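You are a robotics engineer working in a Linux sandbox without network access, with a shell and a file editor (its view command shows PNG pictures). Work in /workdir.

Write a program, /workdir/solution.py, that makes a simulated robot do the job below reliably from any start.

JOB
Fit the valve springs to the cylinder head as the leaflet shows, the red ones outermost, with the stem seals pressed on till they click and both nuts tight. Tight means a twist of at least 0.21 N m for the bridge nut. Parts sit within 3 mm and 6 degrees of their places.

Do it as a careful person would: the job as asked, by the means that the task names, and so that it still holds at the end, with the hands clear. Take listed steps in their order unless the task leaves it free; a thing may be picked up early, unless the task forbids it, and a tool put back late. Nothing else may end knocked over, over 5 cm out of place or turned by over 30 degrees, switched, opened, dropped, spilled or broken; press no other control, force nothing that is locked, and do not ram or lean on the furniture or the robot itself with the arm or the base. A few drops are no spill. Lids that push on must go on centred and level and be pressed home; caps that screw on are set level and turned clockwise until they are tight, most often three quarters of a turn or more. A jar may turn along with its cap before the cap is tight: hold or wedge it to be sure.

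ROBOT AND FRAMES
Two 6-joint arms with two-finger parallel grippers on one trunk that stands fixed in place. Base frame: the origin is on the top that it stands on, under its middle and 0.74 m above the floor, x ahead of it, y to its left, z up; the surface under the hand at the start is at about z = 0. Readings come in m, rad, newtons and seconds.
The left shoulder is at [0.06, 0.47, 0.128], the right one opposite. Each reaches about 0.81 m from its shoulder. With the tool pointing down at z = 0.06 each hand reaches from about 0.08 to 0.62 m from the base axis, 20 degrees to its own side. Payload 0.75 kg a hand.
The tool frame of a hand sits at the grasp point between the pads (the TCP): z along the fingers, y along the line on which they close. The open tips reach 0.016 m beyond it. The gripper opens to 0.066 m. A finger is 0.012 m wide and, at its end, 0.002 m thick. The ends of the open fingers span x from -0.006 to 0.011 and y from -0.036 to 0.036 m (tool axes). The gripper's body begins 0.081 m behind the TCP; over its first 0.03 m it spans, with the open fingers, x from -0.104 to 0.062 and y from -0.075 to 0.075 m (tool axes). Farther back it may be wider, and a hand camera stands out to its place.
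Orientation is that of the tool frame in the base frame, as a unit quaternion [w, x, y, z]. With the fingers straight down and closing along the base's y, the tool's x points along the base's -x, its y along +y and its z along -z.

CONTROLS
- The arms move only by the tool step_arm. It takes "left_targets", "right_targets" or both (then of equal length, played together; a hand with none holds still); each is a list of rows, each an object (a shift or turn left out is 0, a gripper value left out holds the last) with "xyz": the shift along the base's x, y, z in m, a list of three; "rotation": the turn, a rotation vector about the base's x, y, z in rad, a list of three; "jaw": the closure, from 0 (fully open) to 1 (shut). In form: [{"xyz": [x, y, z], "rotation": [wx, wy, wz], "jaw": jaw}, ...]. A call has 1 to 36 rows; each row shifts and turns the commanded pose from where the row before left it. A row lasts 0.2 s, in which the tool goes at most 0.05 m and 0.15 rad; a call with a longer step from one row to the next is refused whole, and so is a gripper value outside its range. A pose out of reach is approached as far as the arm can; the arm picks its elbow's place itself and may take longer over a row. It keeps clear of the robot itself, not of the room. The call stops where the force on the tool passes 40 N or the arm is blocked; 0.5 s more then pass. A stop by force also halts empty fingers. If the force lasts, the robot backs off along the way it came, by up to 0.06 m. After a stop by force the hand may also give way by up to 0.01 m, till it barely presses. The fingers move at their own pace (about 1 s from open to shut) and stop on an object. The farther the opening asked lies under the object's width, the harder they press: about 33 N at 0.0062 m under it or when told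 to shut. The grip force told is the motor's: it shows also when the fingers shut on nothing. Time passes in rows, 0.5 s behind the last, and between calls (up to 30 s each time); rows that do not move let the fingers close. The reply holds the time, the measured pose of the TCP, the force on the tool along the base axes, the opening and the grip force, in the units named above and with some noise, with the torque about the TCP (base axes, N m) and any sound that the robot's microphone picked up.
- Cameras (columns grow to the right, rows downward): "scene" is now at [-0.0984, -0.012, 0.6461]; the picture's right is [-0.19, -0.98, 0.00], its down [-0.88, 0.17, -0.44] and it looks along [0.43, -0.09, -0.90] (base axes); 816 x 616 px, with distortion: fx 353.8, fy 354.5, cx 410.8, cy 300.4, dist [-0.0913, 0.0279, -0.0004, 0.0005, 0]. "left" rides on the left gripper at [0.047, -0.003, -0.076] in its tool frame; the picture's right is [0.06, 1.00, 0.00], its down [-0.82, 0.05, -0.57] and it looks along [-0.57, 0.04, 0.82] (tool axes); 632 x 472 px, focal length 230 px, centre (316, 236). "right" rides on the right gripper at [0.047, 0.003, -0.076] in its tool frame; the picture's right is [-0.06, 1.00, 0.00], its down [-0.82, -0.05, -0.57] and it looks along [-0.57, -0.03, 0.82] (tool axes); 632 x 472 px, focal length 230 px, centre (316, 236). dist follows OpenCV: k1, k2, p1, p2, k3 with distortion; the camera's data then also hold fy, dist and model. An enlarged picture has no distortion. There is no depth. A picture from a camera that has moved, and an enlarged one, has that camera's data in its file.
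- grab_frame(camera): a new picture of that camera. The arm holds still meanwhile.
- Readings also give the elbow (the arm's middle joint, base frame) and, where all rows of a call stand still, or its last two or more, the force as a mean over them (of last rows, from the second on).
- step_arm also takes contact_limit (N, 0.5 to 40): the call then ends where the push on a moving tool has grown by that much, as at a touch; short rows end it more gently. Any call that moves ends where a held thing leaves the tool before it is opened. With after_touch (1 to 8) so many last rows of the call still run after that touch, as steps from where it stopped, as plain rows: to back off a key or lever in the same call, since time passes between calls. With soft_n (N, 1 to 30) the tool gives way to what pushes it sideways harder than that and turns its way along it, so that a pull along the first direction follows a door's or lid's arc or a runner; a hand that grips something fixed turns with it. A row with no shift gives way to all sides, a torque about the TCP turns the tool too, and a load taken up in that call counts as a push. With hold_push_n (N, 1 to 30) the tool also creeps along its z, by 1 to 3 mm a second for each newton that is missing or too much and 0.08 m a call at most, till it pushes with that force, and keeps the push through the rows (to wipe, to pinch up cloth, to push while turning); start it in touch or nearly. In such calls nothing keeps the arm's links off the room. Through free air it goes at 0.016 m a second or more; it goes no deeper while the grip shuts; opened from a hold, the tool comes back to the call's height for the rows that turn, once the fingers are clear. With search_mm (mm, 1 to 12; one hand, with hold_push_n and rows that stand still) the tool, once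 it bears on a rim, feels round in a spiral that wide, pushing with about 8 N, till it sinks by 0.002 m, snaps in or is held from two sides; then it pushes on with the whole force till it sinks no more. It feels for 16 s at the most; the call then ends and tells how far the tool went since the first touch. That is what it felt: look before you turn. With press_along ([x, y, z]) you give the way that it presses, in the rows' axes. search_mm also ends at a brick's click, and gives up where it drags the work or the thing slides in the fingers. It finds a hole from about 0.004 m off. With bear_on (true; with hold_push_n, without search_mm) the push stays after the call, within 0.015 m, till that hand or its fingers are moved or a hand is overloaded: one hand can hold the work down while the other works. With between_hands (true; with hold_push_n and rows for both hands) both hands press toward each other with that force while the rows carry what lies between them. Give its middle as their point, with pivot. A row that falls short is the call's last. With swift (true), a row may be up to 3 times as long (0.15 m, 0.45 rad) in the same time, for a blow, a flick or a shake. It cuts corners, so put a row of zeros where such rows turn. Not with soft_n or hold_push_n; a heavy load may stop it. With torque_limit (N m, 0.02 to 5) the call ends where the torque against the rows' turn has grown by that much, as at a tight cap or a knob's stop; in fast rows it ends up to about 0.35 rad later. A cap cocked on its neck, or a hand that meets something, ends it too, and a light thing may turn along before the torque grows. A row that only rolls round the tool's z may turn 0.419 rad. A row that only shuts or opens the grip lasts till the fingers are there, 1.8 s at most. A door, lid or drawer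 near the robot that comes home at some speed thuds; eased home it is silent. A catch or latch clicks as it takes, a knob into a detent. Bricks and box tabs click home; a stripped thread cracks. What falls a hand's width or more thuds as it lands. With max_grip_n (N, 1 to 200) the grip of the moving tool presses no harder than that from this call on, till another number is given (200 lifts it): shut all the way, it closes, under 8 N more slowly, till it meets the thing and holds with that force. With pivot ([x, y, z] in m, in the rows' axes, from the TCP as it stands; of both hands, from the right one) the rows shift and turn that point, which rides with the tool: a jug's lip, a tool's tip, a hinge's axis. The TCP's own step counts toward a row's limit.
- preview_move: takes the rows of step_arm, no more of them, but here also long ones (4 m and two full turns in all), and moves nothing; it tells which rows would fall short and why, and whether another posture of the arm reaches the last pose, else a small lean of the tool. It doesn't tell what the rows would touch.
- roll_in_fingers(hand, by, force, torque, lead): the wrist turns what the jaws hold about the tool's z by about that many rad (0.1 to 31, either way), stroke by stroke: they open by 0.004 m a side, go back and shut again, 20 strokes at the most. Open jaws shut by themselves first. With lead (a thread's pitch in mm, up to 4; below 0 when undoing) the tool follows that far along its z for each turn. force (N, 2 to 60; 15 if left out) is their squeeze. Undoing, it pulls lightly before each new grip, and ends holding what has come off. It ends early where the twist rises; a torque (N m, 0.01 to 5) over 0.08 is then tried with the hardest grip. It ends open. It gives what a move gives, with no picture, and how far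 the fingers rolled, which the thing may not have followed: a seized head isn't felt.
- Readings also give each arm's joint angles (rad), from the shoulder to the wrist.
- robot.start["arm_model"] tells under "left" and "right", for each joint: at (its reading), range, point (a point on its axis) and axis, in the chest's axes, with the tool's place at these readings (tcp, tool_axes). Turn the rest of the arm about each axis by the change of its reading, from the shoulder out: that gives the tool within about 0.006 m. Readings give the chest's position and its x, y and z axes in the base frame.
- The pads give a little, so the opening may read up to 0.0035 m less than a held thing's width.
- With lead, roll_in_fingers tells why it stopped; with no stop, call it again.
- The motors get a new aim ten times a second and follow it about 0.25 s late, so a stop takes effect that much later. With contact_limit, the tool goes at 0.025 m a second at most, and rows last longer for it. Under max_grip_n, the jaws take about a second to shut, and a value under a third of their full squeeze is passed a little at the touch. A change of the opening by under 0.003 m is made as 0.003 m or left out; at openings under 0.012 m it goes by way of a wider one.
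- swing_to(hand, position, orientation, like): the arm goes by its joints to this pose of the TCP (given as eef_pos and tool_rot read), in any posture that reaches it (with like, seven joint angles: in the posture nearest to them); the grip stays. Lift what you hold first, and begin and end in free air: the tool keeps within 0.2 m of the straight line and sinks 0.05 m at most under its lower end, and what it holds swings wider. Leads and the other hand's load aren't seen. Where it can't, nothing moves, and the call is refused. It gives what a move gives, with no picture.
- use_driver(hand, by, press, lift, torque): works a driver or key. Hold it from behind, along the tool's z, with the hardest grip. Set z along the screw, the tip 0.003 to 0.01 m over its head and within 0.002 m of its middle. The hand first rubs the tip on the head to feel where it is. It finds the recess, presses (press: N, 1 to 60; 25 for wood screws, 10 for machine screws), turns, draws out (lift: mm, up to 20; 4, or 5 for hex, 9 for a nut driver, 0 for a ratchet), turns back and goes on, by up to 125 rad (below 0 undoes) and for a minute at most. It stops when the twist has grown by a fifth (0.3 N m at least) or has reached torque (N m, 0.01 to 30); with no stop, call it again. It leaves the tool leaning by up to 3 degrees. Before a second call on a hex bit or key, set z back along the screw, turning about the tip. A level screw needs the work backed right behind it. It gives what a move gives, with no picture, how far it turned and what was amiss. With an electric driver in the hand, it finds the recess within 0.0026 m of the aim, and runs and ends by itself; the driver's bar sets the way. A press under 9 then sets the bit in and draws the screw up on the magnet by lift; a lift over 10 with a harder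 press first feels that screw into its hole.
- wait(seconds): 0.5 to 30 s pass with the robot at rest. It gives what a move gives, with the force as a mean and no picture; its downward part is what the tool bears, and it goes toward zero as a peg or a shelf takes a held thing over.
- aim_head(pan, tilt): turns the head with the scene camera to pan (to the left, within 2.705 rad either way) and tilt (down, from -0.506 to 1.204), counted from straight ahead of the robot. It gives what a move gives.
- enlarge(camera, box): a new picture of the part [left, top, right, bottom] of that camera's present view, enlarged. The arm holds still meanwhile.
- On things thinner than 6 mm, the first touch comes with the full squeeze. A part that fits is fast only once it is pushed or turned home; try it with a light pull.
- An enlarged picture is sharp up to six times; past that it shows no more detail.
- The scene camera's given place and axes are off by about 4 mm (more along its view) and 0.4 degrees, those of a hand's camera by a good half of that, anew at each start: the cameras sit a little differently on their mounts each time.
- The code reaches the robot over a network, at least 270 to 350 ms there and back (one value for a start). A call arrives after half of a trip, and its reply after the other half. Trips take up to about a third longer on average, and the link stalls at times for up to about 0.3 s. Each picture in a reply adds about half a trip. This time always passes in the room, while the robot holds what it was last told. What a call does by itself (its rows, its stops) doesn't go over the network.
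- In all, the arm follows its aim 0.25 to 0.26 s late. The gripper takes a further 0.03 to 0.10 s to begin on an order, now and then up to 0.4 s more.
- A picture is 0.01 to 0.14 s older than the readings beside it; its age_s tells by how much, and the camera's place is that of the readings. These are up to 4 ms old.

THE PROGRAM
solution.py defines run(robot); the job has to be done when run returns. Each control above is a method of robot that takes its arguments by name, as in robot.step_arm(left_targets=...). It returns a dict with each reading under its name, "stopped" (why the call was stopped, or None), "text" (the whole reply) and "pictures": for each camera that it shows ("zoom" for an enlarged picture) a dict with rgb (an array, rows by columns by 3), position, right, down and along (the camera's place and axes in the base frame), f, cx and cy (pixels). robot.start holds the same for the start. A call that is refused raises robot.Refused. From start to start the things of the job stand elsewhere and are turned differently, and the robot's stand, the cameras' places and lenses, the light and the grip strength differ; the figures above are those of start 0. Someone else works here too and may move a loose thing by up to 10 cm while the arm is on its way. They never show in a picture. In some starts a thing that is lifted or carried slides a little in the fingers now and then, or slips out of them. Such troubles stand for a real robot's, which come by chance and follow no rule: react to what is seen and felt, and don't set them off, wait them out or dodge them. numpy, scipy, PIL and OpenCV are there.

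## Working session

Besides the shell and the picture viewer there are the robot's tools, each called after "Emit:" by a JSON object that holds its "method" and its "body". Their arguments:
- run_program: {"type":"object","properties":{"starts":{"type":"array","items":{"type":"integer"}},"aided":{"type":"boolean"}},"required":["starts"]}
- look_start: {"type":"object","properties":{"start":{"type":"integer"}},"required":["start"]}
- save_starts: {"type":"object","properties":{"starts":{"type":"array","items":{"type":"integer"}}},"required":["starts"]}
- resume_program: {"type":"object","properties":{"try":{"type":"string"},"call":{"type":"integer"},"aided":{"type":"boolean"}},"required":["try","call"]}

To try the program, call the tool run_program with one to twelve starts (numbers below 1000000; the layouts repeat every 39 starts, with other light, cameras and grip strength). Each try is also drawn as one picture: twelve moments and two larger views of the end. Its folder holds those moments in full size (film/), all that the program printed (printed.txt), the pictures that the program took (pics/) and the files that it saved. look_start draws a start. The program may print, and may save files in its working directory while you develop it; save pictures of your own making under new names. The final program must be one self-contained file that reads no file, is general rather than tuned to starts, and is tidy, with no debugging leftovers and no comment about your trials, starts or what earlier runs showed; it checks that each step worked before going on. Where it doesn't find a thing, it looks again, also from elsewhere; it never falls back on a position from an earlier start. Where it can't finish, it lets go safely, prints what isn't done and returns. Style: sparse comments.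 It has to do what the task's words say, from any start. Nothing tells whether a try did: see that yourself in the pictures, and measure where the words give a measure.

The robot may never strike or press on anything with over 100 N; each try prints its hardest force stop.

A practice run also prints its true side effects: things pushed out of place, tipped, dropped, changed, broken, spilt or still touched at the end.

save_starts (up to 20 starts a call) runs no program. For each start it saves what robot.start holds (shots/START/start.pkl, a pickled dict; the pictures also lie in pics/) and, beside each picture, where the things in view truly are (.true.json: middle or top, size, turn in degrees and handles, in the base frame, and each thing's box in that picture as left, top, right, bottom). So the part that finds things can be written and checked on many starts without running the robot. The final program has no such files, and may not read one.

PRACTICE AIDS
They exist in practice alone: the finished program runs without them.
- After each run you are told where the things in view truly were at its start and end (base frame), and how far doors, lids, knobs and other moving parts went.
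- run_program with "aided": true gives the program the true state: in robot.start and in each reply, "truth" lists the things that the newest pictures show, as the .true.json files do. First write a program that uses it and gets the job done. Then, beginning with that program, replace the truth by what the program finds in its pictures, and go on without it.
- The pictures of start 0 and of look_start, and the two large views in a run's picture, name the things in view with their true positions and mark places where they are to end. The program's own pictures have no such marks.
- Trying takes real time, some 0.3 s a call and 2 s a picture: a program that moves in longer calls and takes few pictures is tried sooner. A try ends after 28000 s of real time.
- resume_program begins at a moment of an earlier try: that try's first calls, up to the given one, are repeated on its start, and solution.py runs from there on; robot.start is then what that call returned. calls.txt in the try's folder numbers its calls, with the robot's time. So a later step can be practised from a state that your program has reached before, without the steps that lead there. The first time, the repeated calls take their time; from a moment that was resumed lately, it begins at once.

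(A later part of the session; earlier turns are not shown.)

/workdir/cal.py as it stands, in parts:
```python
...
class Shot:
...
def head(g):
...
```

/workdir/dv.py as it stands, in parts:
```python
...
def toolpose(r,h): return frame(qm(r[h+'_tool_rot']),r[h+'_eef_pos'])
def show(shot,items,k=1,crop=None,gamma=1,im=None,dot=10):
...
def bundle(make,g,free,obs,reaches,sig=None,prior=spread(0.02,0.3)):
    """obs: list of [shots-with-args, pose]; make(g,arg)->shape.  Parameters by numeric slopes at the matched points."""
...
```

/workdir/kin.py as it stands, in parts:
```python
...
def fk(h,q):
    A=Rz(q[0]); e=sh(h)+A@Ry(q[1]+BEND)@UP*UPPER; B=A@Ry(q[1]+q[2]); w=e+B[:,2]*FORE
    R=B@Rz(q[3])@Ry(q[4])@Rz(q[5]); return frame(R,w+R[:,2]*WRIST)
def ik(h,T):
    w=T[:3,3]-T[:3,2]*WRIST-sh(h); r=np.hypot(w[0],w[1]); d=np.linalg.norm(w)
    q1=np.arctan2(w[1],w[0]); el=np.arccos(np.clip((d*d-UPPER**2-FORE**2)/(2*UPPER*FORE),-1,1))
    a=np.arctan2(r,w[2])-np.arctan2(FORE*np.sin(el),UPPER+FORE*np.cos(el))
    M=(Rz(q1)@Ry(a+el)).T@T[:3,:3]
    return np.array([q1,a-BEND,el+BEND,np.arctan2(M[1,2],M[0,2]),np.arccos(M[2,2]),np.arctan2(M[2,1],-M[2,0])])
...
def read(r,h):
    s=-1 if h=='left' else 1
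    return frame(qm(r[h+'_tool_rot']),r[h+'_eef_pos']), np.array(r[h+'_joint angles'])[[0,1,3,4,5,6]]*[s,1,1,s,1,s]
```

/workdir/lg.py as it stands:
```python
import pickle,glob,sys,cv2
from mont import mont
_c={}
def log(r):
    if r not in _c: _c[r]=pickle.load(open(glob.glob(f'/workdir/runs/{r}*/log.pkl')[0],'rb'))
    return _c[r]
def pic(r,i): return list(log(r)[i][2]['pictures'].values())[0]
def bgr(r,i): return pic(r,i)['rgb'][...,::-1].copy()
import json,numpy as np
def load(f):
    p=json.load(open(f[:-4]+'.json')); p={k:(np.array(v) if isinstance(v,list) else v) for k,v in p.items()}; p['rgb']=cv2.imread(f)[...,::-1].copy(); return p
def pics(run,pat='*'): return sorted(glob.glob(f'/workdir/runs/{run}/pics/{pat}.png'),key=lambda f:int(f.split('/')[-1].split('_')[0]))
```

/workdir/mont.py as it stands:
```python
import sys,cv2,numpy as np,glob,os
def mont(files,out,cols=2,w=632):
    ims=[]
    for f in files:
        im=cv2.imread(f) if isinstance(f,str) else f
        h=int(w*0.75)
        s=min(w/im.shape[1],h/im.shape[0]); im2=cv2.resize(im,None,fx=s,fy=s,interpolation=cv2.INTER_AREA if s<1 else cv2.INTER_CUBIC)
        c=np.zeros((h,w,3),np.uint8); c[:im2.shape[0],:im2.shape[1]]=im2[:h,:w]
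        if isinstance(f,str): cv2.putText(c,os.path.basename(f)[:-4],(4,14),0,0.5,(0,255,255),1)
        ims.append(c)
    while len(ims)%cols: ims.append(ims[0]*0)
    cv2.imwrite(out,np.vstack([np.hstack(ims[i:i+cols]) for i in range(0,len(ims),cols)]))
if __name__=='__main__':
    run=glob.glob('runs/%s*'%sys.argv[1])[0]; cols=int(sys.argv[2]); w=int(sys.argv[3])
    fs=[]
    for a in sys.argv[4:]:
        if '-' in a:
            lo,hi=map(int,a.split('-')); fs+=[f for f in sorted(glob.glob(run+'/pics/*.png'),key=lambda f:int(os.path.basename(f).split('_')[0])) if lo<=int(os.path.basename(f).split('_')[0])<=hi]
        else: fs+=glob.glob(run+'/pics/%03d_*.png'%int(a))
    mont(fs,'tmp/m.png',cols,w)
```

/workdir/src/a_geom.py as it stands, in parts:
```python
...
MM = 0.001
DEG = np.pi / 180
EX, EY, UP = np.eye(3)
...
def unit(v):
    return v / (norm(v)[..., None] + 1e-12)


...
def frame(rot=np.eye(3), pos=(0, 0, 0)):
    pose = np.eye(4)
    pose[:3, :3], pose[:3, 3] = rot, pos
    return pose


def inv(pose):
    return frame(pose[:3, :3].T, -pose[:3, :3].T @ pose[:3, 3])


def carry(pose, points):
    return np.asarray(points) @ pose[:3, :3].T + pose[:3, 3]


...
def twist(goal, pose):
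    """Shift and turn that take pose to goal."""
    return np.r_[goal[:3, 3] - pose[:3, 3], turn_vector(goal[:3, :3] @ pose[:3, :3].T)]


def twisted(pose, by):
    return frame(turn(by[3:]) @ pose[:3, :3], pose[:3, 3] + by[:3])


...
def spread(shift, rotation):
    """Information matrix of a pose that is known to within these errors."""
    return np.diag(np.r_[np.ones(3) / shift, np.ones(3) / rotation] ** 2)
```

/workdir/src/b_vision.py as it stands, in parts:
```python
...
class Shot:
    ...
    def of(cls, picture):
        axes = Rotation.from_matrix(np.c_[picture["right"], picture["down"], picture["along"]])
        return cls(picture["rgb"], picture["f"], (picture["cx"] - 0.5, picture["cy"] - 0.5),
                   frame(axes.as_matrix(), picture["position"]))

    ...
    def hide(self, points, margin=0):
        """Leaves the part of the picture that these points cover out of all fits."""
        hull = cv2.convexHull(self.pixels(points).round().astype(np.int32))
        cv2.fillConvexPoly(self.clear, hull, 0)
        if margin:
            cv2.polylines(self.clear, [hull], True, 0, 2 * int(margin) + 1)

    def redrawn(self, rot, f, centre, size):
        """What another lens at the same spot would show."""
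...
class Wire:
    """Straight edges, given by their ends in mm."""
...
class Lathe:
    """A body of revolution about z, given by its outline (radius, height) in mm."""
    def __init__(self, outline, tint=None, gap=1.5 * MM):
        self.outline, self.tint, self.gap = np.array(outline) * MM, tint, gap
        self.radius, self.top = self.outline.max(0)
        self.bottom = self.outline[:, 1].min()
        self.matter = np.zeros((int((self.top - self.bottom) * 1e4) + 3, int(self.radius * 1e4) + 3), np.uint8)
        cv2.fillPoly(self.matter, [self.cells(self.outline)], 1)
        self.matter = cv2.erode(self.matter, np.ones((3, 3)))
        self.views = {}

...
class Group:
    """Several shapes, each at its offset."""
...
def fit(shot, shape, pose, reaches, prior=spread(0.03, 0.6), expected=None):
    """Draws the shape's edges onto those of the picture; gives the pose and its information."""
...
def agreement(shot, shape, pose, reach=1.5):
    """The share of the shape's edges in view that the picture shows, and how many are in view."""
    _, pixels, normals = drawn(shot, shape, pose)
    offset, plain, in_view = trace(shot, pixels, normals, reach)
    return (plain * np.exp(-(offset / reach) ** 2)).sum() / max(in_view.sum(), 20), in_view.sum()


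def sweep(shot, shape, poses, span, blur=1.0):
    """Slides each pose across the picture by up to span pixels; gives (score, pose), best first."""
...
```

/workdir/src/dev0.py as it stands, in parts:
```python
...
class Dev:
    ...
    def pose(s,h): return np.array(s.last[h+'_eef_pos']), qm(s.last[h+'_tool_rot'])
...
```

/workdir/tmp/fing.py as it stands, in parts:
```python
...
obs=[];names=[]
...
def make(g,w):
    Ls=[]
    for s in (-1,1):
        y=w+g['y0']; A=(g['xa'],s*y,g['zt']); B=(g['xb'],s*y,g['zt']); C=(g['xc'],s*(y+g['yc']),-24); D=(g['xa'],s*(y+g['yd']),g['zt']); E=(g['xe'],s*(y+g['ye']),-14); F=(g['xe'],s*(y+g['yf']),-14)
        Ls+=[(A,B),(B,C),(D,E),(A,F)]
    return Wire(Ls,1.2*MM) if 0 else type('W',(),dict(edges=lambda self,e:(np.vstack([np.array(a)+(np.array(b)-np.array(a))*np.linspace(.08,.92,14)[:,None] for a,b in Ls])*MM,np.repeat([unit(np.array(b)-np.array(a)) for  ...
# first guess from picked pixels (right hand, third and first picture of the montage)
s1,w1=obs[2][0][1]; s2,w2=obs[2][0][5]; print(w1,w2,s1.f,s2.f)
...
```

View /workdir/tmp/m.png

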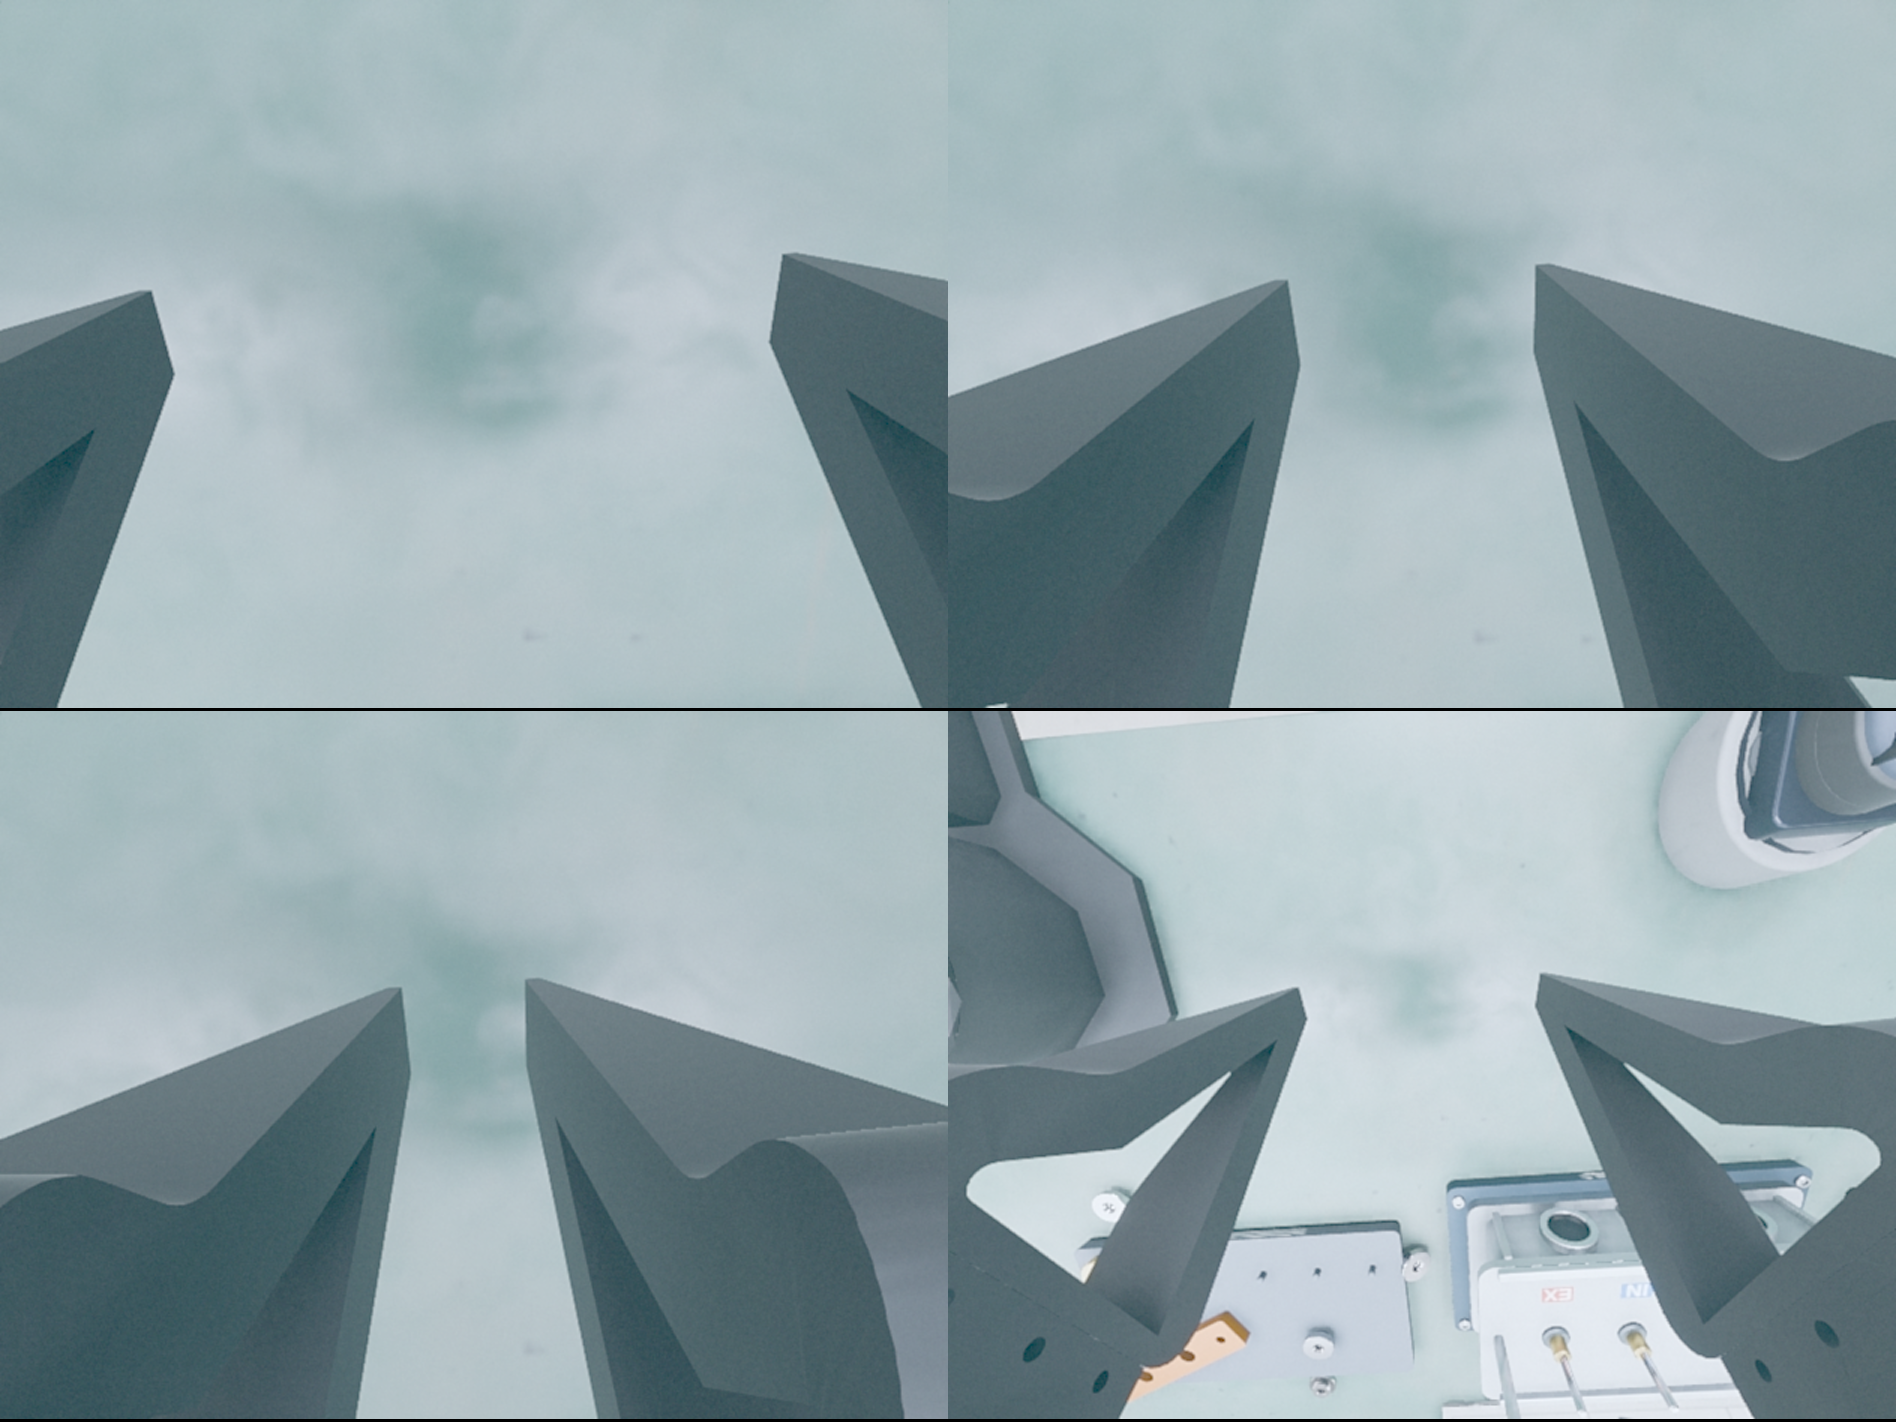

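```bash
cd /workdir; cat > py <<'E'
#!/bin/bash
cd /workdir; OMP_NUM_THREADS=1 OPENBLAS_NUM_THREADS=1 PYTHONPATH=/workdir:$PYTHONPATH exec python3 "$@"
E
chmod +x py; ./py tmp/fing.py
```

```text
33.0 12.9 604.0 604.0
A [11.028  0.015 15.525] [11.433  0.367 15.398]
B [ 1.258  0.094 15.339] [ 1.203  0.342 15.747]
notch [ 4.717 -1.792 -2.396] [ 4.971  2.131 -2.379]
```

```bash
cd /workdir; python3 - <<'E'
s=open('tmp/fing.py').read()
s=s[:s.index('# first guess')]+'''
g=dict(y0=0.1,xa=11.2,xb=1.2,zt=15.5,xc=-11,yc=4,yd=1.5,xe=13,ye=15,yf=3)
# coarse search of the free ends on one hand
from scipy.optimize import differential_evolution
for k in ('xc','ye','xe','ye','xc'):
    c=[(sum(agreement(s,make({**g,k:v},w),np.eye(4),3)[0] for s,w in obs[2][0]),v) for v in g[k]+np.arange(-9,9,0.5)]; g[k]=max(c)[1]; print(k,max(c))
for o in obs:
    s,w=o[0][4 if len(o[0])>4 else 2]; o[1]=sweep(s,make(g,w),[frame(pos=s.pose[:3,2]*d*MM) for d in (-4,-2,0,2,4)],int(s.f/20))[0][1]; o[1]=frame(pos=o[1][:3,3])
    s,w=o[0][0]; o[1]=fit(s,make(g,w),o[1],(5,3),spread(0.003,0.004))[0]
P=[o[1] for o in obs]
g=bundle(make,g,list(g),obs,(5,4,3,2,2,1.5,1.5),sig={k:5 for k in g},prior=spread(0.001,0.004))
for n,o in zip(names,obs): print(n,twist(o[1],np.eye(4))*np.r_[1e3,1e3,1e3,57.3,57.3,57.3],agreement(o[0][0][0],make(g,o[0][0][1]),o[1]))
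print(np.mean([o[1][:3,3] for o in obs],0)*1000)
mont([show(s,[(make(g,w),obs[i][1])],gamma=0.5) for i in (2,0) for s,w in (obs[i][0][1],obs[i][0][5])],'tmp/m.png',2,632)
'''
open('tmp/fing.py','w').write(s)
E
./py tmp/fing.py
```

```text
xc (np.float64(4.29983613102102), np.float64(-13.0))
ye (np.float64(4.83614019959924), np.float64(23.5))
xe (np.float64(6.043589801451979), np.float64(17.0))
ye (np.float64(7.201727156898793), np.float64(15.0))
xc (np.float64(7.201727156898793), np.float64(-13.0))Traceback (most recent call last):
  File "/workdir/tmp/fing.py", line 25, in <module>
    s,w=o[0][4 if len(o[0])>4 else 2]; o[1]=sweep(s,make(g,w),[frame(pos=s.pose[:3,2]*d*MM) for d in (-4,-2,0,2,4)],int(s.f/20))[0][1]; o[1]=frame(pos=o[1][:3,3])
                                            ~~~~~^^^^^^^^^^^^^^^^^^^^^^^^^^^^^^^^^^^^^^^^^^^^^^^^^^^^^^^^^^^^^^^^^^^^^^^^^^^^^^^
  File "/workdir/src/b_vision.py", line 229, in sweep
    if shape.tint:
       ^^^^^^^^^^
AttributeError: 'W' object has no attribute 'tint'
```

```bash
cd /workdir; sed -i "s/dict(edges=lambda/dict(tint=None,edges=lambda/" tmp/fing.py; ./py tmp/fing.py | tail -11
```

```text
xc (np.float64(7.201727156898793), np.float64(-13.0))
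med 0.19 {'y0': -0.03, 'xa': 11.36, 'xb': 1.37, 'zt': 15.28, 'xc': -12.75, 'yc': 3.94, 'yd': 1.56, 'xe': 16.9, 'ye': 15.3, 'yf': 3.17}
('010_start10', 'right') [-6.585  0.649  4.23   0.135  0.14  -0.048] (np.float64(0.8852294103813543), np.int64(112))
('010_start10', 'left') [-2.175 -2.621  2.119 -0.023 -0.021 -0.001] (np.float64(0.8794799191962408), np.int64(112))
('010_start31', 'right') [ 0.105  0.172 -0.254  0.018  0.058 -0.137] (np.float64(0.897152377385097), np.int64(112))
('010_start31', 'left') [-0.47  -2.186 -1.998 -0.055  0.084  0.087] (np.float64(0.9174333590699015), np.int64(112))
('010_start33', 'right') [-5.612 -2.481  3.012  0.251  0.125 -0.034] (np.float64(0.8571099353767746), np.int64(112))
('010_start33', 'left') [-1.059 -1.604 -1.49   0.035  0.205 -0.05 ] (np.float64(0.8635045510652622), np.int64(112))
('010_start2', 'right') [-2.256  2.626 -0.873  0.245  0.16   0.015] (np.float64(0.9048555390501586), np.int64(112))
('010_start2', 'left') [-4.532  1.151 -1.58   0.157 -0.037 -0.097] (np.float64(0.916612710113917), np.int64(112))
[-2.823 -0.537  0.396]
```

```bash
cd /workdir; cat > tmp/head.py <<'E'
from dv import *
L=log('005')
def fingerpts(w):
    out=[]
    for s in (-1,1):
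        for sec in ([(8.5,0,15.8),(-1.5,0,15.8),(8.5,1.6,15.8),(-1.5,1.6,15.8),(17,4.6,-28),(17,22,-28),(-26,7,-52),(-26,25,-52)],[(17,4.6,-28),(17,24,-28),(28,6,-40),(28,27,-40),(28,8,-70),(28,27,-70),(-26,7,-52),(-26,7,-70)]):
            out.append((np.array(sec)+(0,w/2,0))*(1,s,1)*MM)
    return out
def make(g,arg=None):
    post=Lathe([(0,0),(g['sr'],0),(g['sr'],g['sh']-g['sc']),(g['sr']-g['sc'],g['sh']),(g['gr'],g['sh']),(g['gr'],g['gh']-g['gc']),(g['gr']-g['gc'],g['gh']),(g['tr'],g['gh']),(g['tr'],g['th']-g['tc']),(g['tr']-g['tc'],g['th']),(0,g['th'])],gap=2.05*MM)
    stud=Lathe([(0,0),(g['ur'],0),(g['ur'],g['uh']-g['uc']),(g['ur']-g['uc'],g['uh']),(0,g['uh'])],gap=2.05*MM)
    ls=[]
    for y in (-75,-25,25,75):
        c=[(g['lx']+a*g['lh'],y+b*g['lw'],g['lz']) for a,b in ((1,1),(1,-1),(-1,-1),(-1,1))]; ls+=[(c[i-1],c[i]) for i in range(4)]
    rl=[]
    for s in (-1,1):
        rl+=[((s*g['ro'],-108,g['rh']),(s*g['ro'],108,g['rh'])),((s*g['ri'],-108,g['rh']),(s*g['ri'],108,g['rh'])),((-46,s*g['dy'],0),(46,s*g['dy'],0))]
    return Group([(post,EY*y*MM) for y in (-75,-25,25,75)]+[(stud,EY*s*g['uy']*MM) for s in (-1,1)]+[(Wire(ls,2*MM),EY*0),(Wire(rl,4*MM),EY*0)])
g=dict(sr=9.2,sh=2,sc=0.6,gr=5.5,gh=13.5,gc=0.6,tr=2.7,th=42,tc=0.5,ur=4,uh=69,uc=1,uy=113,lx=-36,lh=6,lw=10,lz=0.1,ro=58,ri=53,rh=4,dy=125)
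import cal
obs=[];keep=[]
Hd=frame(pos=(0.275,0,0.072))
for i,l in enumerate(L):
    if not l[2]['pictures'] or i<104 or i==140: continue
    p=pic('005',i); s=Shot.of(p); h=l[1]['camera']
    if h!='scene':
        T=toolpose(l[5],h)
        for P in fingerpts(66): s.hide(carry(T,P),s.f*0.04)
    v=s.redrawn(s.pose[:3,:3],s.f/2,s.centre/2,(s.rgb.shape[1]//2,s.rgb.shape[0]//2)) if s.f>300 else s
    ray=unit(Hd[:3,3]-s.eye); t=time.time()
    hyp=[twisted(Hd,np.r_[ray*d*MM,ray*a*DEG]) for a in range(-6,7,2) for d in (-6,0,6)]
    r=sweep(v,make(g),hyp,int(v.f*0.13) if h!='scene' else 20); pose=r[0][1]
    pose,_=fit(s,make(g),pose,(6,4,3,2),spread(0.01,0.06)); a=agreement(s,make(g),pose)
    print(i,h,round(r[0][0],2),np.round(a,2),twist(pose,Hd)*np.r_[1e3,1e3,1e3,57.3,57.3,57.3],round(time.time()-t,2))
    obs.append([[(s,None)],pose]); keep.append(i)
pickle.dump((g,keep,[o[1] for o in obs]),open('tmp/head0.pkl','wb'))
mont([show(obs[k][0][0][0],[(make(g),obs[k][1])],2,dot=16) for k in (1,7,17,19)],'tmp/m.png',2,900)
E
./py tmp/head.py
```

```text
104 right 0.53 [  0.64 984.  ] [ 6.101 -0.208  0.677  0.344 -0.434 -4.072] 0.22
105 right 0.46 [  0.63 807.  ] [ 6.323 -0.183  0.06   0.612 -0.306 -3.956] 0.13
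108 right 0.48 [  0.64 983.  ] [ 9.141 -0.209  0.882  0.274 -0.404 -4.007] 0.21
109 right 0.36 [  0.65 699.  ] [ 9.231 -0.005  0.608  0.486 -0.3   -4.01 ] 0.15
112 right 0.39 [  0.68 667.  ] [ 5.727  0.894  1.668  0.606 -0.249 -4.167] 0.2
113 right 0.38 [  0.65 674.  ] [ 5.766  1.033  0.886  0.696 -0.243 -4.052] 0.14
116 right 0.55 [   0.61 1138.  ] [ 4.892  1.366  1.033  0.577 -0.128 -4.018] 0.18
117 right 0.52 [   0.64 1031.  ] [ 4.68   1.405  0.799  0.668 -0.024 -3.887] 0.13
120 right 0.41 [  0.64 787.  ] [ 5.719 -0.93   0.427  0.362 -0.148 -4.   ] 0.2
121 right 0.4 [  0.63 765.  ] [ 5.757 -0.893  0.207  0.429 -0.287 -3.981] 0.15
124 right 0.42 [  0.62 806.  ] [ 1.882 -0.861  1.27   0.591 -0.369 -3.767] 0.2
125 right 0.41 [  0.62 809.  ] [ 1.788 -1.003  0.714  0.506 -0.159 -3.883] 0.13
128 right 0.3 [  0.59 698.  ] [ 4.25   5.018  2.101  2.575 -0.189 -3.154] 0.17
129 right 0.28 [  0.42 544.  ] [ 4.273  5.517  1.017  3.496  0.673 -3.353] 0.11
132 right 0.44 [  0.62 912.  ] [-3.324  0.286  0.32   0.739  1.539 -3.867] 0.17
133 right 0.37 [  0.62 745.  ] [-3.286  0.226  0.387  0.514  1.39  -3.905] 0.11
136 right 0.58 [   0.64 1120.  ] [ 6.457 -1.07   1.745  0.174 -0.134 -4.157] 0.18
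137 right 0.53 [   0.65 1079.  ] [ 6.603 -0.973  1.069  0.404 -0.345 -4.048] 0.11
141 scene 0.63 [   0.66 1182.  ] [-7.716 -1.018  2.953  0.152 -0.475 -0.323] 0.1
142 scene 0.48 [  0.67 824.  ] [-7.624 -1.023  2.887  0.247 -0.296 -0.256] 0.11
143 scene 0.47 [  0.68 826.  ] [-7.737 -1.004  2.875  0.124 -0.367 -0.327] 0.1
146 left 0.46 [   0.61 1116.  ] [-8.541  3.896  3.566  0.667  2.317 -0.299] 0.17
147 left 0.42 [  0.6 982. ] [-8.395  3.704  2.809  0.385  2.209 -0.334] 0.12
150 left 0.49 [   0.6 1115. ] [-6.691  4.188  3.169  0.393  2.292 -0.404] 0.18
151 left 0.44 [   0.6 1036. ] [-6.614  4.125  2.962  0.399  2.297 -0.363] 0.14
154 left 0.32 [  0.65 689.  ] [-7.787  5.682  4.136  0.361  1.777 -0.4  ] 0.21
155 left 0.34 [  0.6 693. ] [-7.606  5.706  3.424  0.307  1.98  -0.319] 0.13
158 left 0.23 [  0.5 589. ] [-4.719  7.054 -1.662  0.983  1.623  0.626] 0.24
159 left 0.24 [  0.45 510.  ] [-4.901  7.238 -0.538  1.248  1.656  0.487] 0.17
162 left 0.43 [  0.6 894. ] [-4.734  4.407  3.031  0.143  1.818 -0.388] 0.21
163 left 0.35 [  0.61 764.  ] [-4.63   4.398  2.526  0.262  1.825 -0.357] 0.13
```

```bash
cd /workdir; cat >> tmp/head.py <<'E'
print('----')
obs=[o for o,i in zip(obs,keep) if i not in (128,129,158,159)]
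for k,rng in (('ro',3),('ri',3),('dy',4),('rh',3),('ro',2),('ri',2)):
    c=[(round(sum(agreement(o[0][0][0],make({**g,k:v}),o[1],2)[0] for o in obs[1::3]),2),v) for v in g[k]+np.arange(-rng,rng+.1,0.5)]; g[k]=max(c)[1]; print(k,[(float(b),float(a)) for a,b in c])
g=bundle(make,g,[k for k in g if k!='lz'],obs,(3,2,2,1.5,1.5,1.5))
pickle.dump(g,open('tmp/head1.pkl','wb'))
mont([show(obs[k][0][0][0],[(make(g),obs[k][1])],3,dot=14)[a:a+700,b:b+933] for k,a,b in ((1,0,500),(7,100,500),(17,500,200),(17,200,700))],'tmp/m.png',2,933)
E
./py tmp/head.py | sed -n '/----/,$p'
```

```text
----
ro [(55.0, 6.12), (55.5, 6.06), (56.0, 6.03), (56.5, 6.03), (57.0, 6.06), (57.5, 6.11), (58.0, 6.2), (58.5, 6.4), (59.0, 6.63), (59.5, 6.72), (60.0, 6.61), (60.5, 6.44), (61.0, 6.3)]
ri [(50.0, 6.37), (50.5, 6.42), (51.0, 6.44), (51.5, 6.43), (52.0, 6.46), (52.5, 6.61), (53.0, 6.72), (53.5, 6.76), (54.0, 6.57), (54.5, 6.29), (55.0, 6.16), (55.5, 6.1), (56.0, 6.07)]
dy [(121.0, 6.51), (121.5, 6.51), (122.0, 6.52), (122.5, 6.53), (123.0, 6.55), (123.5, 6.58), (124.0, 6.65), (124.5, 6.72), (125.0, 6.76), (125.5, 6.71), (126.0, 6.64), (126.5, 6.61), (127.0, 6.59), (127.5, 6.57), (128.0, 6.56), (128.5, 6.56), (129.0, 6.57)]
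rh [(1.0, 6.37), (1.5, 6.43), (2.0, 6.54), (2.5, 6.65), (3.0, 6.73), (3.5, 6.77), (4.0, 6.76), (4.5, 6.69), (5.0, 6.6), (5.5, 6.48), (6.0, 6.35), (6.5, 6.24), (7.0, 6.12)]
ro [(57.5, 6.15), (58.0, 6.22), (58.5, 6.4), (59.0, 6.65), (59.5, 6.77), (60.0, 6.7), (60.5, 6.57), (61.0, 6.41), (61.5, 6.36)]
ri [(51.5, 6.43), (52.0, 6.44), (52.5, 6.56), (53.0, 6.7), (53.5, 6.77), (54.0, 6.61), (54.5, 6.32), (55.0, 6.18), (55.5, 6.11)]
med 0.30 {'sr': 9.15, 'sh': 1.57, 'sc': -0.06, 'gr': 5.23, 'gh': 13.66, 'gc': 0.4, 'tr': 2.53, 'th': 42.13, 'tc': 0.53, 'ur': 3.84, 'uh': 68.4, 'uc': 0.98, 'uy': 113.01, 'lx': -36.01, 'lh': 5.98, 'lw': 9.9, 'ro': 59.65, 'ri': 53.55, 'rh': 4.09, 'dy': 125.12}
```

View /workdir/tmp/m.png

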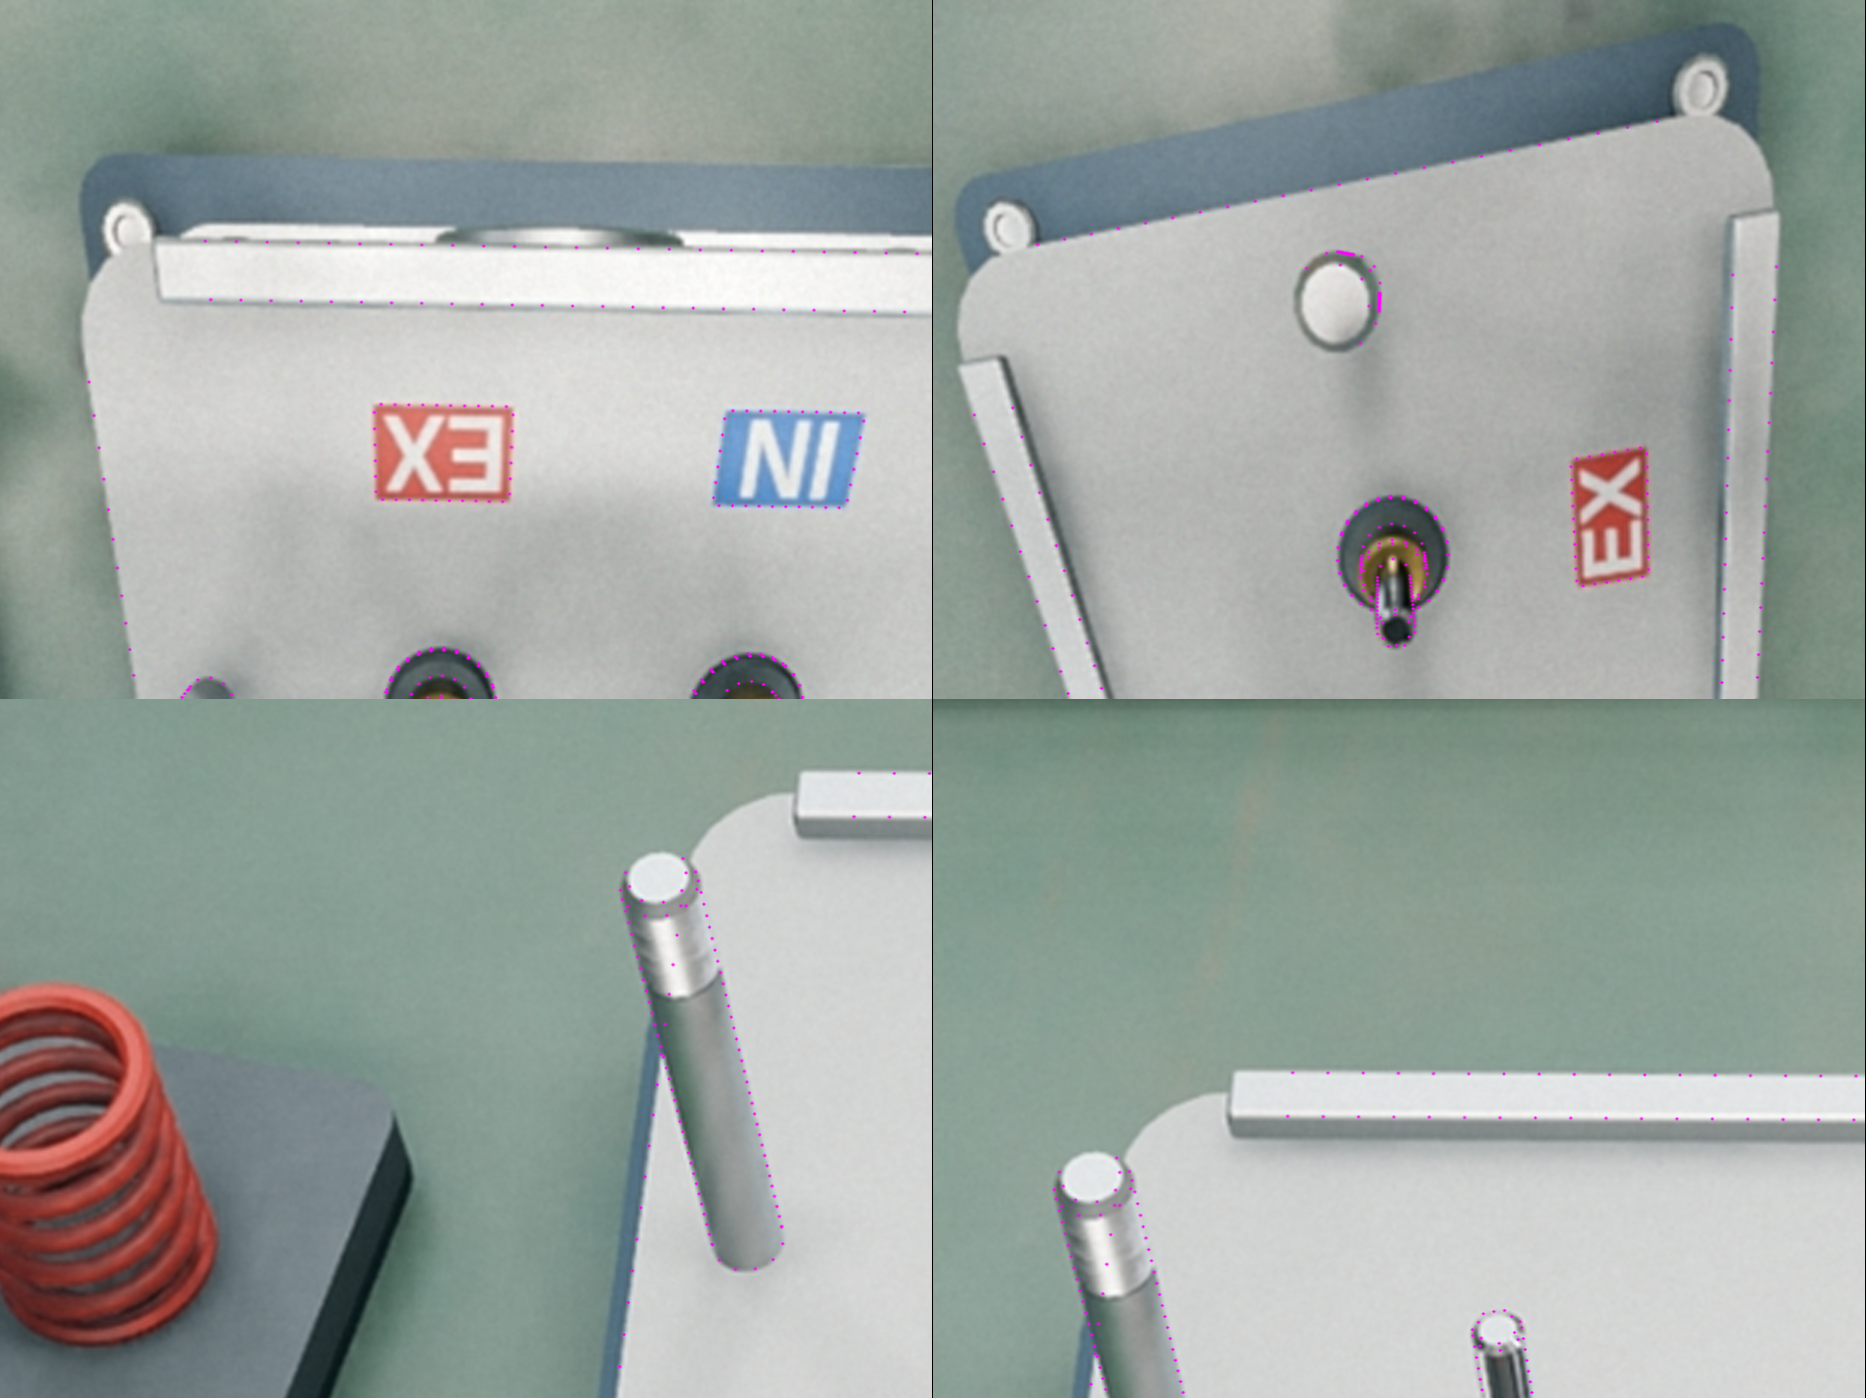

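```bash
cd /workdir; sed -i 's/np.zeros((int((self.top - self.bottom) \* 1e4) + 3, int(self.radius \* 1e4) + 3), np.uint8)/np.zeros(self.cells(self.outline).max(0)[::-1] + 3, np.uint8)/' src/b_vision.py
python3 - <<'E'
s=open('/workdir/tmp/head.py').read()
s=s.replace("g=dict(sr=9.2,sh=2,sc=0.6,gr=5.5,gh=13.5,gc=0.6,tr=2.7,th=42,tc=0.5,ur=4,uh=69,uc=1,uy=113,lx=-36,lh=6,lw=10,lz=0.1,ro=58,ri=53,rh=4,dy=125)","g=dict(sr=9.15,sh=1.6,sc=0.0,gr=5.3,gh=13.7,gc=0.5,tr=2.6,th=42,tc=0.5,ur=3.9,uh=69,uc=1,uy=113,lx=-36,lh=6,lw=9.9,lz=0.1,ro=59.65,ri=53.55,rh=4.1,dy=125.1)")
a=s.index("for k,rng in"); b=s.index("g=bundle")
s=s[:a]+s[b:]
s=s.replace("obs=[o for o,i in zip(obs,keep) if i not in (128,129,158,159)]","").replace("if k!='lz'","if k not in ('lz','sc')")
s+='''
import kin
from scipy.optimize import least_squares
more=[]
for i in range(3,100,4):
    s=Shot.of(pic('005',i)); T=toolpose(L[i][5],'right')
    for P in fingerpts(66): s.hide(carry(T,P),s.f*0.04)
    v=s.redrawn(s.pose[:3,:3],s.f/2,s.centre/2,(316,236)); pose=sweep(v,make(g),[obs[1][1]],20)[0][1]
    more.append([[(s,None)],fit(s,make(g),pose,(6,4,3,2,1.5),spread(0.01,0.06))[0]])
pickle.dump([(i,L[i][1]['camera'],L[i][5],o[0][0][0].pose,o[1],fit(o[0][0][0],make(g),o[1],(1.5,))[1]) for i,o in zip(keep+list(range(3,100,4)),obs+more)],open('tmp/headposes.pkl','wb'))
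'''
open('/workdir/tmp/head.py','w').write(s)
E
./py tmp/head.py | sed -n '/----/,$p'
cat > tmp/jo.py <<'E'
from dv import *
import kin
from scipy.optimize import least_squares
D=pickle.load(open('tmp/headposes.pkl','rb')); Hd=frame(pos=(0.275,0,0.072)); K=np.r_[1e3,1e3,1e3,57.3,57.3,57.3]
for h in ('right','left'):
    d=[x for x in D if x[1]==h]
    def pred(x,r,cam):
        T,q=kin.read(r,h); q=kin.ik(h,T); M=inv(T)@cam
        return twisted(kin.fk(h,q+x[:6])@twisted(M,x[6:12]),np.zeros(6))
    def res(x):
        out=[]
        for i,_,r,cam,pose,info in d:
            seen=pred(x,r,cam)@inv(cam)@pose; e=twist(seen,Hd)
            out.append(np.linalg.cholesky(np.linalg.inv(np.linalg.inv(info)+np.linalg.inv(spread(0.0003,0.002)))).T@e*(0.3 if i<100 else 1))
        return np.r_[np.concatenate(out),x[:6]/0.04,x[6:9]/0.0025,x[9:12]/0.004]
    x=least_squares(res,np.zeros(12),loss='soft_l1').x; print(h,np.degrees(x[:6]),x[6:]*K)
    for i,_,r,cam,pose,info in d:
        if i>100 and i%2!=(1 if h=='right' else 1): continue
        T,q=kin.read(r,h); seen=pred(x,r,cam)@inv(cam)@pose; P=T[:3,3]; e=twist(seen,Hd); e[:3]=carry(seen@inv(Hd),P)-P
        print(i,(e*K).round(2),(np.sqrt(np.diag(np.linalg.inv(info)))*K).round(2))
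E
./py tmp/jo.py
```

```text
----
med 0.31 {'sr': 9.19, 'sh': 1.46, 'gr': 5.21, 'gh': 13.7, 'gc': 0.4, 'tr': 2.52, 'th': 41.7, 'tc': 0.52, 'ur': 3.86, 'uh': 68.65, 'uc': 0.87, 'uy': 113.02, 'lx': -36.01, 'lh': 5.98, 'lw': 9.9, 'ro': 59.73, 'ri': 53.55, 'rh': 4.04, 'dy': 125.11}
right [ 0.13   0.489 -0.634 -0.254  0.571 -3.864] [ 0.85   0.006 -1.275  0.058  0.182 -0.022]
105 [-0.1  -0.14 -0.22  0.08 -0.15  0.01] [0.06 0.06 0.17 0.14 0.19 0.05]
109 [ 0.11 -0.   -0.03  0.02 -0.06  0.03] [0.07 0.08 0.19 0.12 0.16 0.06]
113 [ 0.06 -0.12 -0.24  0.1   0.04  0.04] [0.08 0.08 0.21 0.13 0.16 0.08]
117 [ 0.05 -0.33 -0.24  0.15 -0.01  0.05] [0.06 0.08 0.19 0.1  0.13 0.05]
121 [ 0.4   0.02 -0.03  0.04  0.19  0.04] [0.06 0.05 0.18 0.14 0.13 0.06]
125 [ 0.44  0.31 -0.32 -0.25  0.21  0.02] [0.05 0.08 0.2  0.15 0.17 0.06]
129 [ 0.26 -0.11 -0.05  0.16  0.15  0.03] [0.06 0.04 0.12 0.09 0.08 0.05]
133 [-0.23 -0.11  0.06  0.02  0.02  0.01] [0.06 0.06 0.24 0.16 0.18 0.05]
137 [ 0.27 -0.31  0.13  0.05  0.07  0.01] [0.1  0.1  0.32 0.17 0.24 0.07]
3 [ 0.09 -0.46 -0.17  0.01  0.05  0.02] [0.05 0.06 0.16 0.11 0.14 0.04]
7 [ 0.03 -0.51 -0.26  0.04  0.05  0.02] [0.05 0.07 0.16 0.12 0.14 0.04]
11 [-0.09 -0.17 -0.26  0.06  0.06  0.01] [0.05 0.07 0.16 0.12 0.14 0.04]
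15 [ 0.21 -0.35 -0.27  0.03  0.1   0.  ] [0.05 0.07 0.16 0.12 0.14 0.04]
19 [-0.03 -0.13 -0.28  0.03  0.06  0.04] [0.05 0.07 0.16 0.11 0.15 0.04]
23 [ 0.16 -0.19 -0.29  0.03  0.04  0.04] [0.05 0.07 0.15 0.11 0.15 0.04]
27 [ 0.1  -0.46 -0.14  0.03  0.05  0.03] [0.06 0.07 0.16 0.12 0.15 0.04]
31 [ 0.08  0.02 -0.2   0.01  0.11 -0.  ] [0.06 0.07 0.16 0.12 0.15 0.04]
35 [ 0.09 -0.11 -0.19  0.01  0.1   0.  ] [0.06 0.07 0.16 0.12 0.15 0.04]
39 [-0.12 -0.02 -0.27  0.01  0.07  0.01] [0.06 0.07 0.16 0.12 0.14 0.04]
43 [ 0.08 -0.21 -0.25  0.04  0.1   0.  ] [0.06 0.07 0.16 0.12 0.14 0.04]
47 [ 0.14 -0.21 -0.26  0.02  0.11 -0.  ] [0.06 0.07 0.16 0.12 0.14 0.04]
51 [-0.03 -0.11 -0.26  0.05  0.11  0.  ] [0.05 0.07 0.16 0.12 0.14 0.04]
55 [ 0.2  -0.14 -0.11  0.01  0.05  0.01] [0.05 0.07 0.16 0.12 0.15 0.04]
59 [-0.02 -0.1  -0.45  0.02  0.07  0.02] [0.05 0.07 0.16 0.12 0.15 0.04]
63 [ 0.16 -0.14 -0.05 -0.02  0.05  0.01] [0.05 0.07 0.16 0.12 0.15 0.04]
67 [-0.15 -0.32 -0.15  0.03  0.07 -0.01] [0.06 0.07 0.16 0.12 0.15 0.04]
71 [ 0.17 -0.28 -0.1   0.04  0.08  0.  ] [0.06 0.07 0.17 0.12 0.15 0.04]
75 [ 0.12 -0.34 -0.28  0.05  0.09  0.02] [0.06 0.07 0.17 0.12 0.15 0.04]
79 [ 0.15 -0.17 -0.16  0.04  0.09  0.02] [0.06 0.07 0.17 0.12 0.15 0.04]
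83 [ 0.05 -0.08 -0.15  0.02  0.08  0.02] [0.06 0.07 0.17 0.12 0.14 0.04]
87 [ 0.06 -0.17 -0.14  0.03  0.05  0.01] [0.05 0.07 0.16 0.12 0.14 0.04]
91 [-0.   -0.24 -0.18  0.02  0.08  0.01] [0.05 0.07 0.16 0.11 0.15 0.04]
95 [ 0.06 -0.26 -0.16  0.02  0.04  0.01] [0.05 0.07 0.16 0.12 0.15 0.04]
99 [ 0.18 -0.45 -0.05  0.02  0.05  0.01] [0.06 0.07 0.16 0.12 0.14 0.04]
left [-0.849 -0.078  0.358  1.718 -1.468 -1.175] [-2.021  0.362  1.887 -0.028 -0.202 -0.016]
147 [ 0.45 -0.44  0.01  0.09  0.04 -0.01] [0.05 0.07 0.19 0.14 0.17 0.05]
151 [ 0.06 -0.22 -0.    0.04  0.09 -0.04] [0.04 0.06 0.13 0.1  0.14 0.03]
155 [ 0.12  0.22 -0.07 -0.05  0.02 -0.  ] [0.06 0.07 0.19 0.12 0.15 0.06]
159 [ 0.16 -0.47  0.53  0.3  -0.06 -0.16] [0.08 0.04 0.16 0.1  0.1  0.05]
163 [-0.28  0.17 -0.02 -0.02  0.17  0.05] [0.06 0.05 0.22 0.15 0.14 0.06]
```

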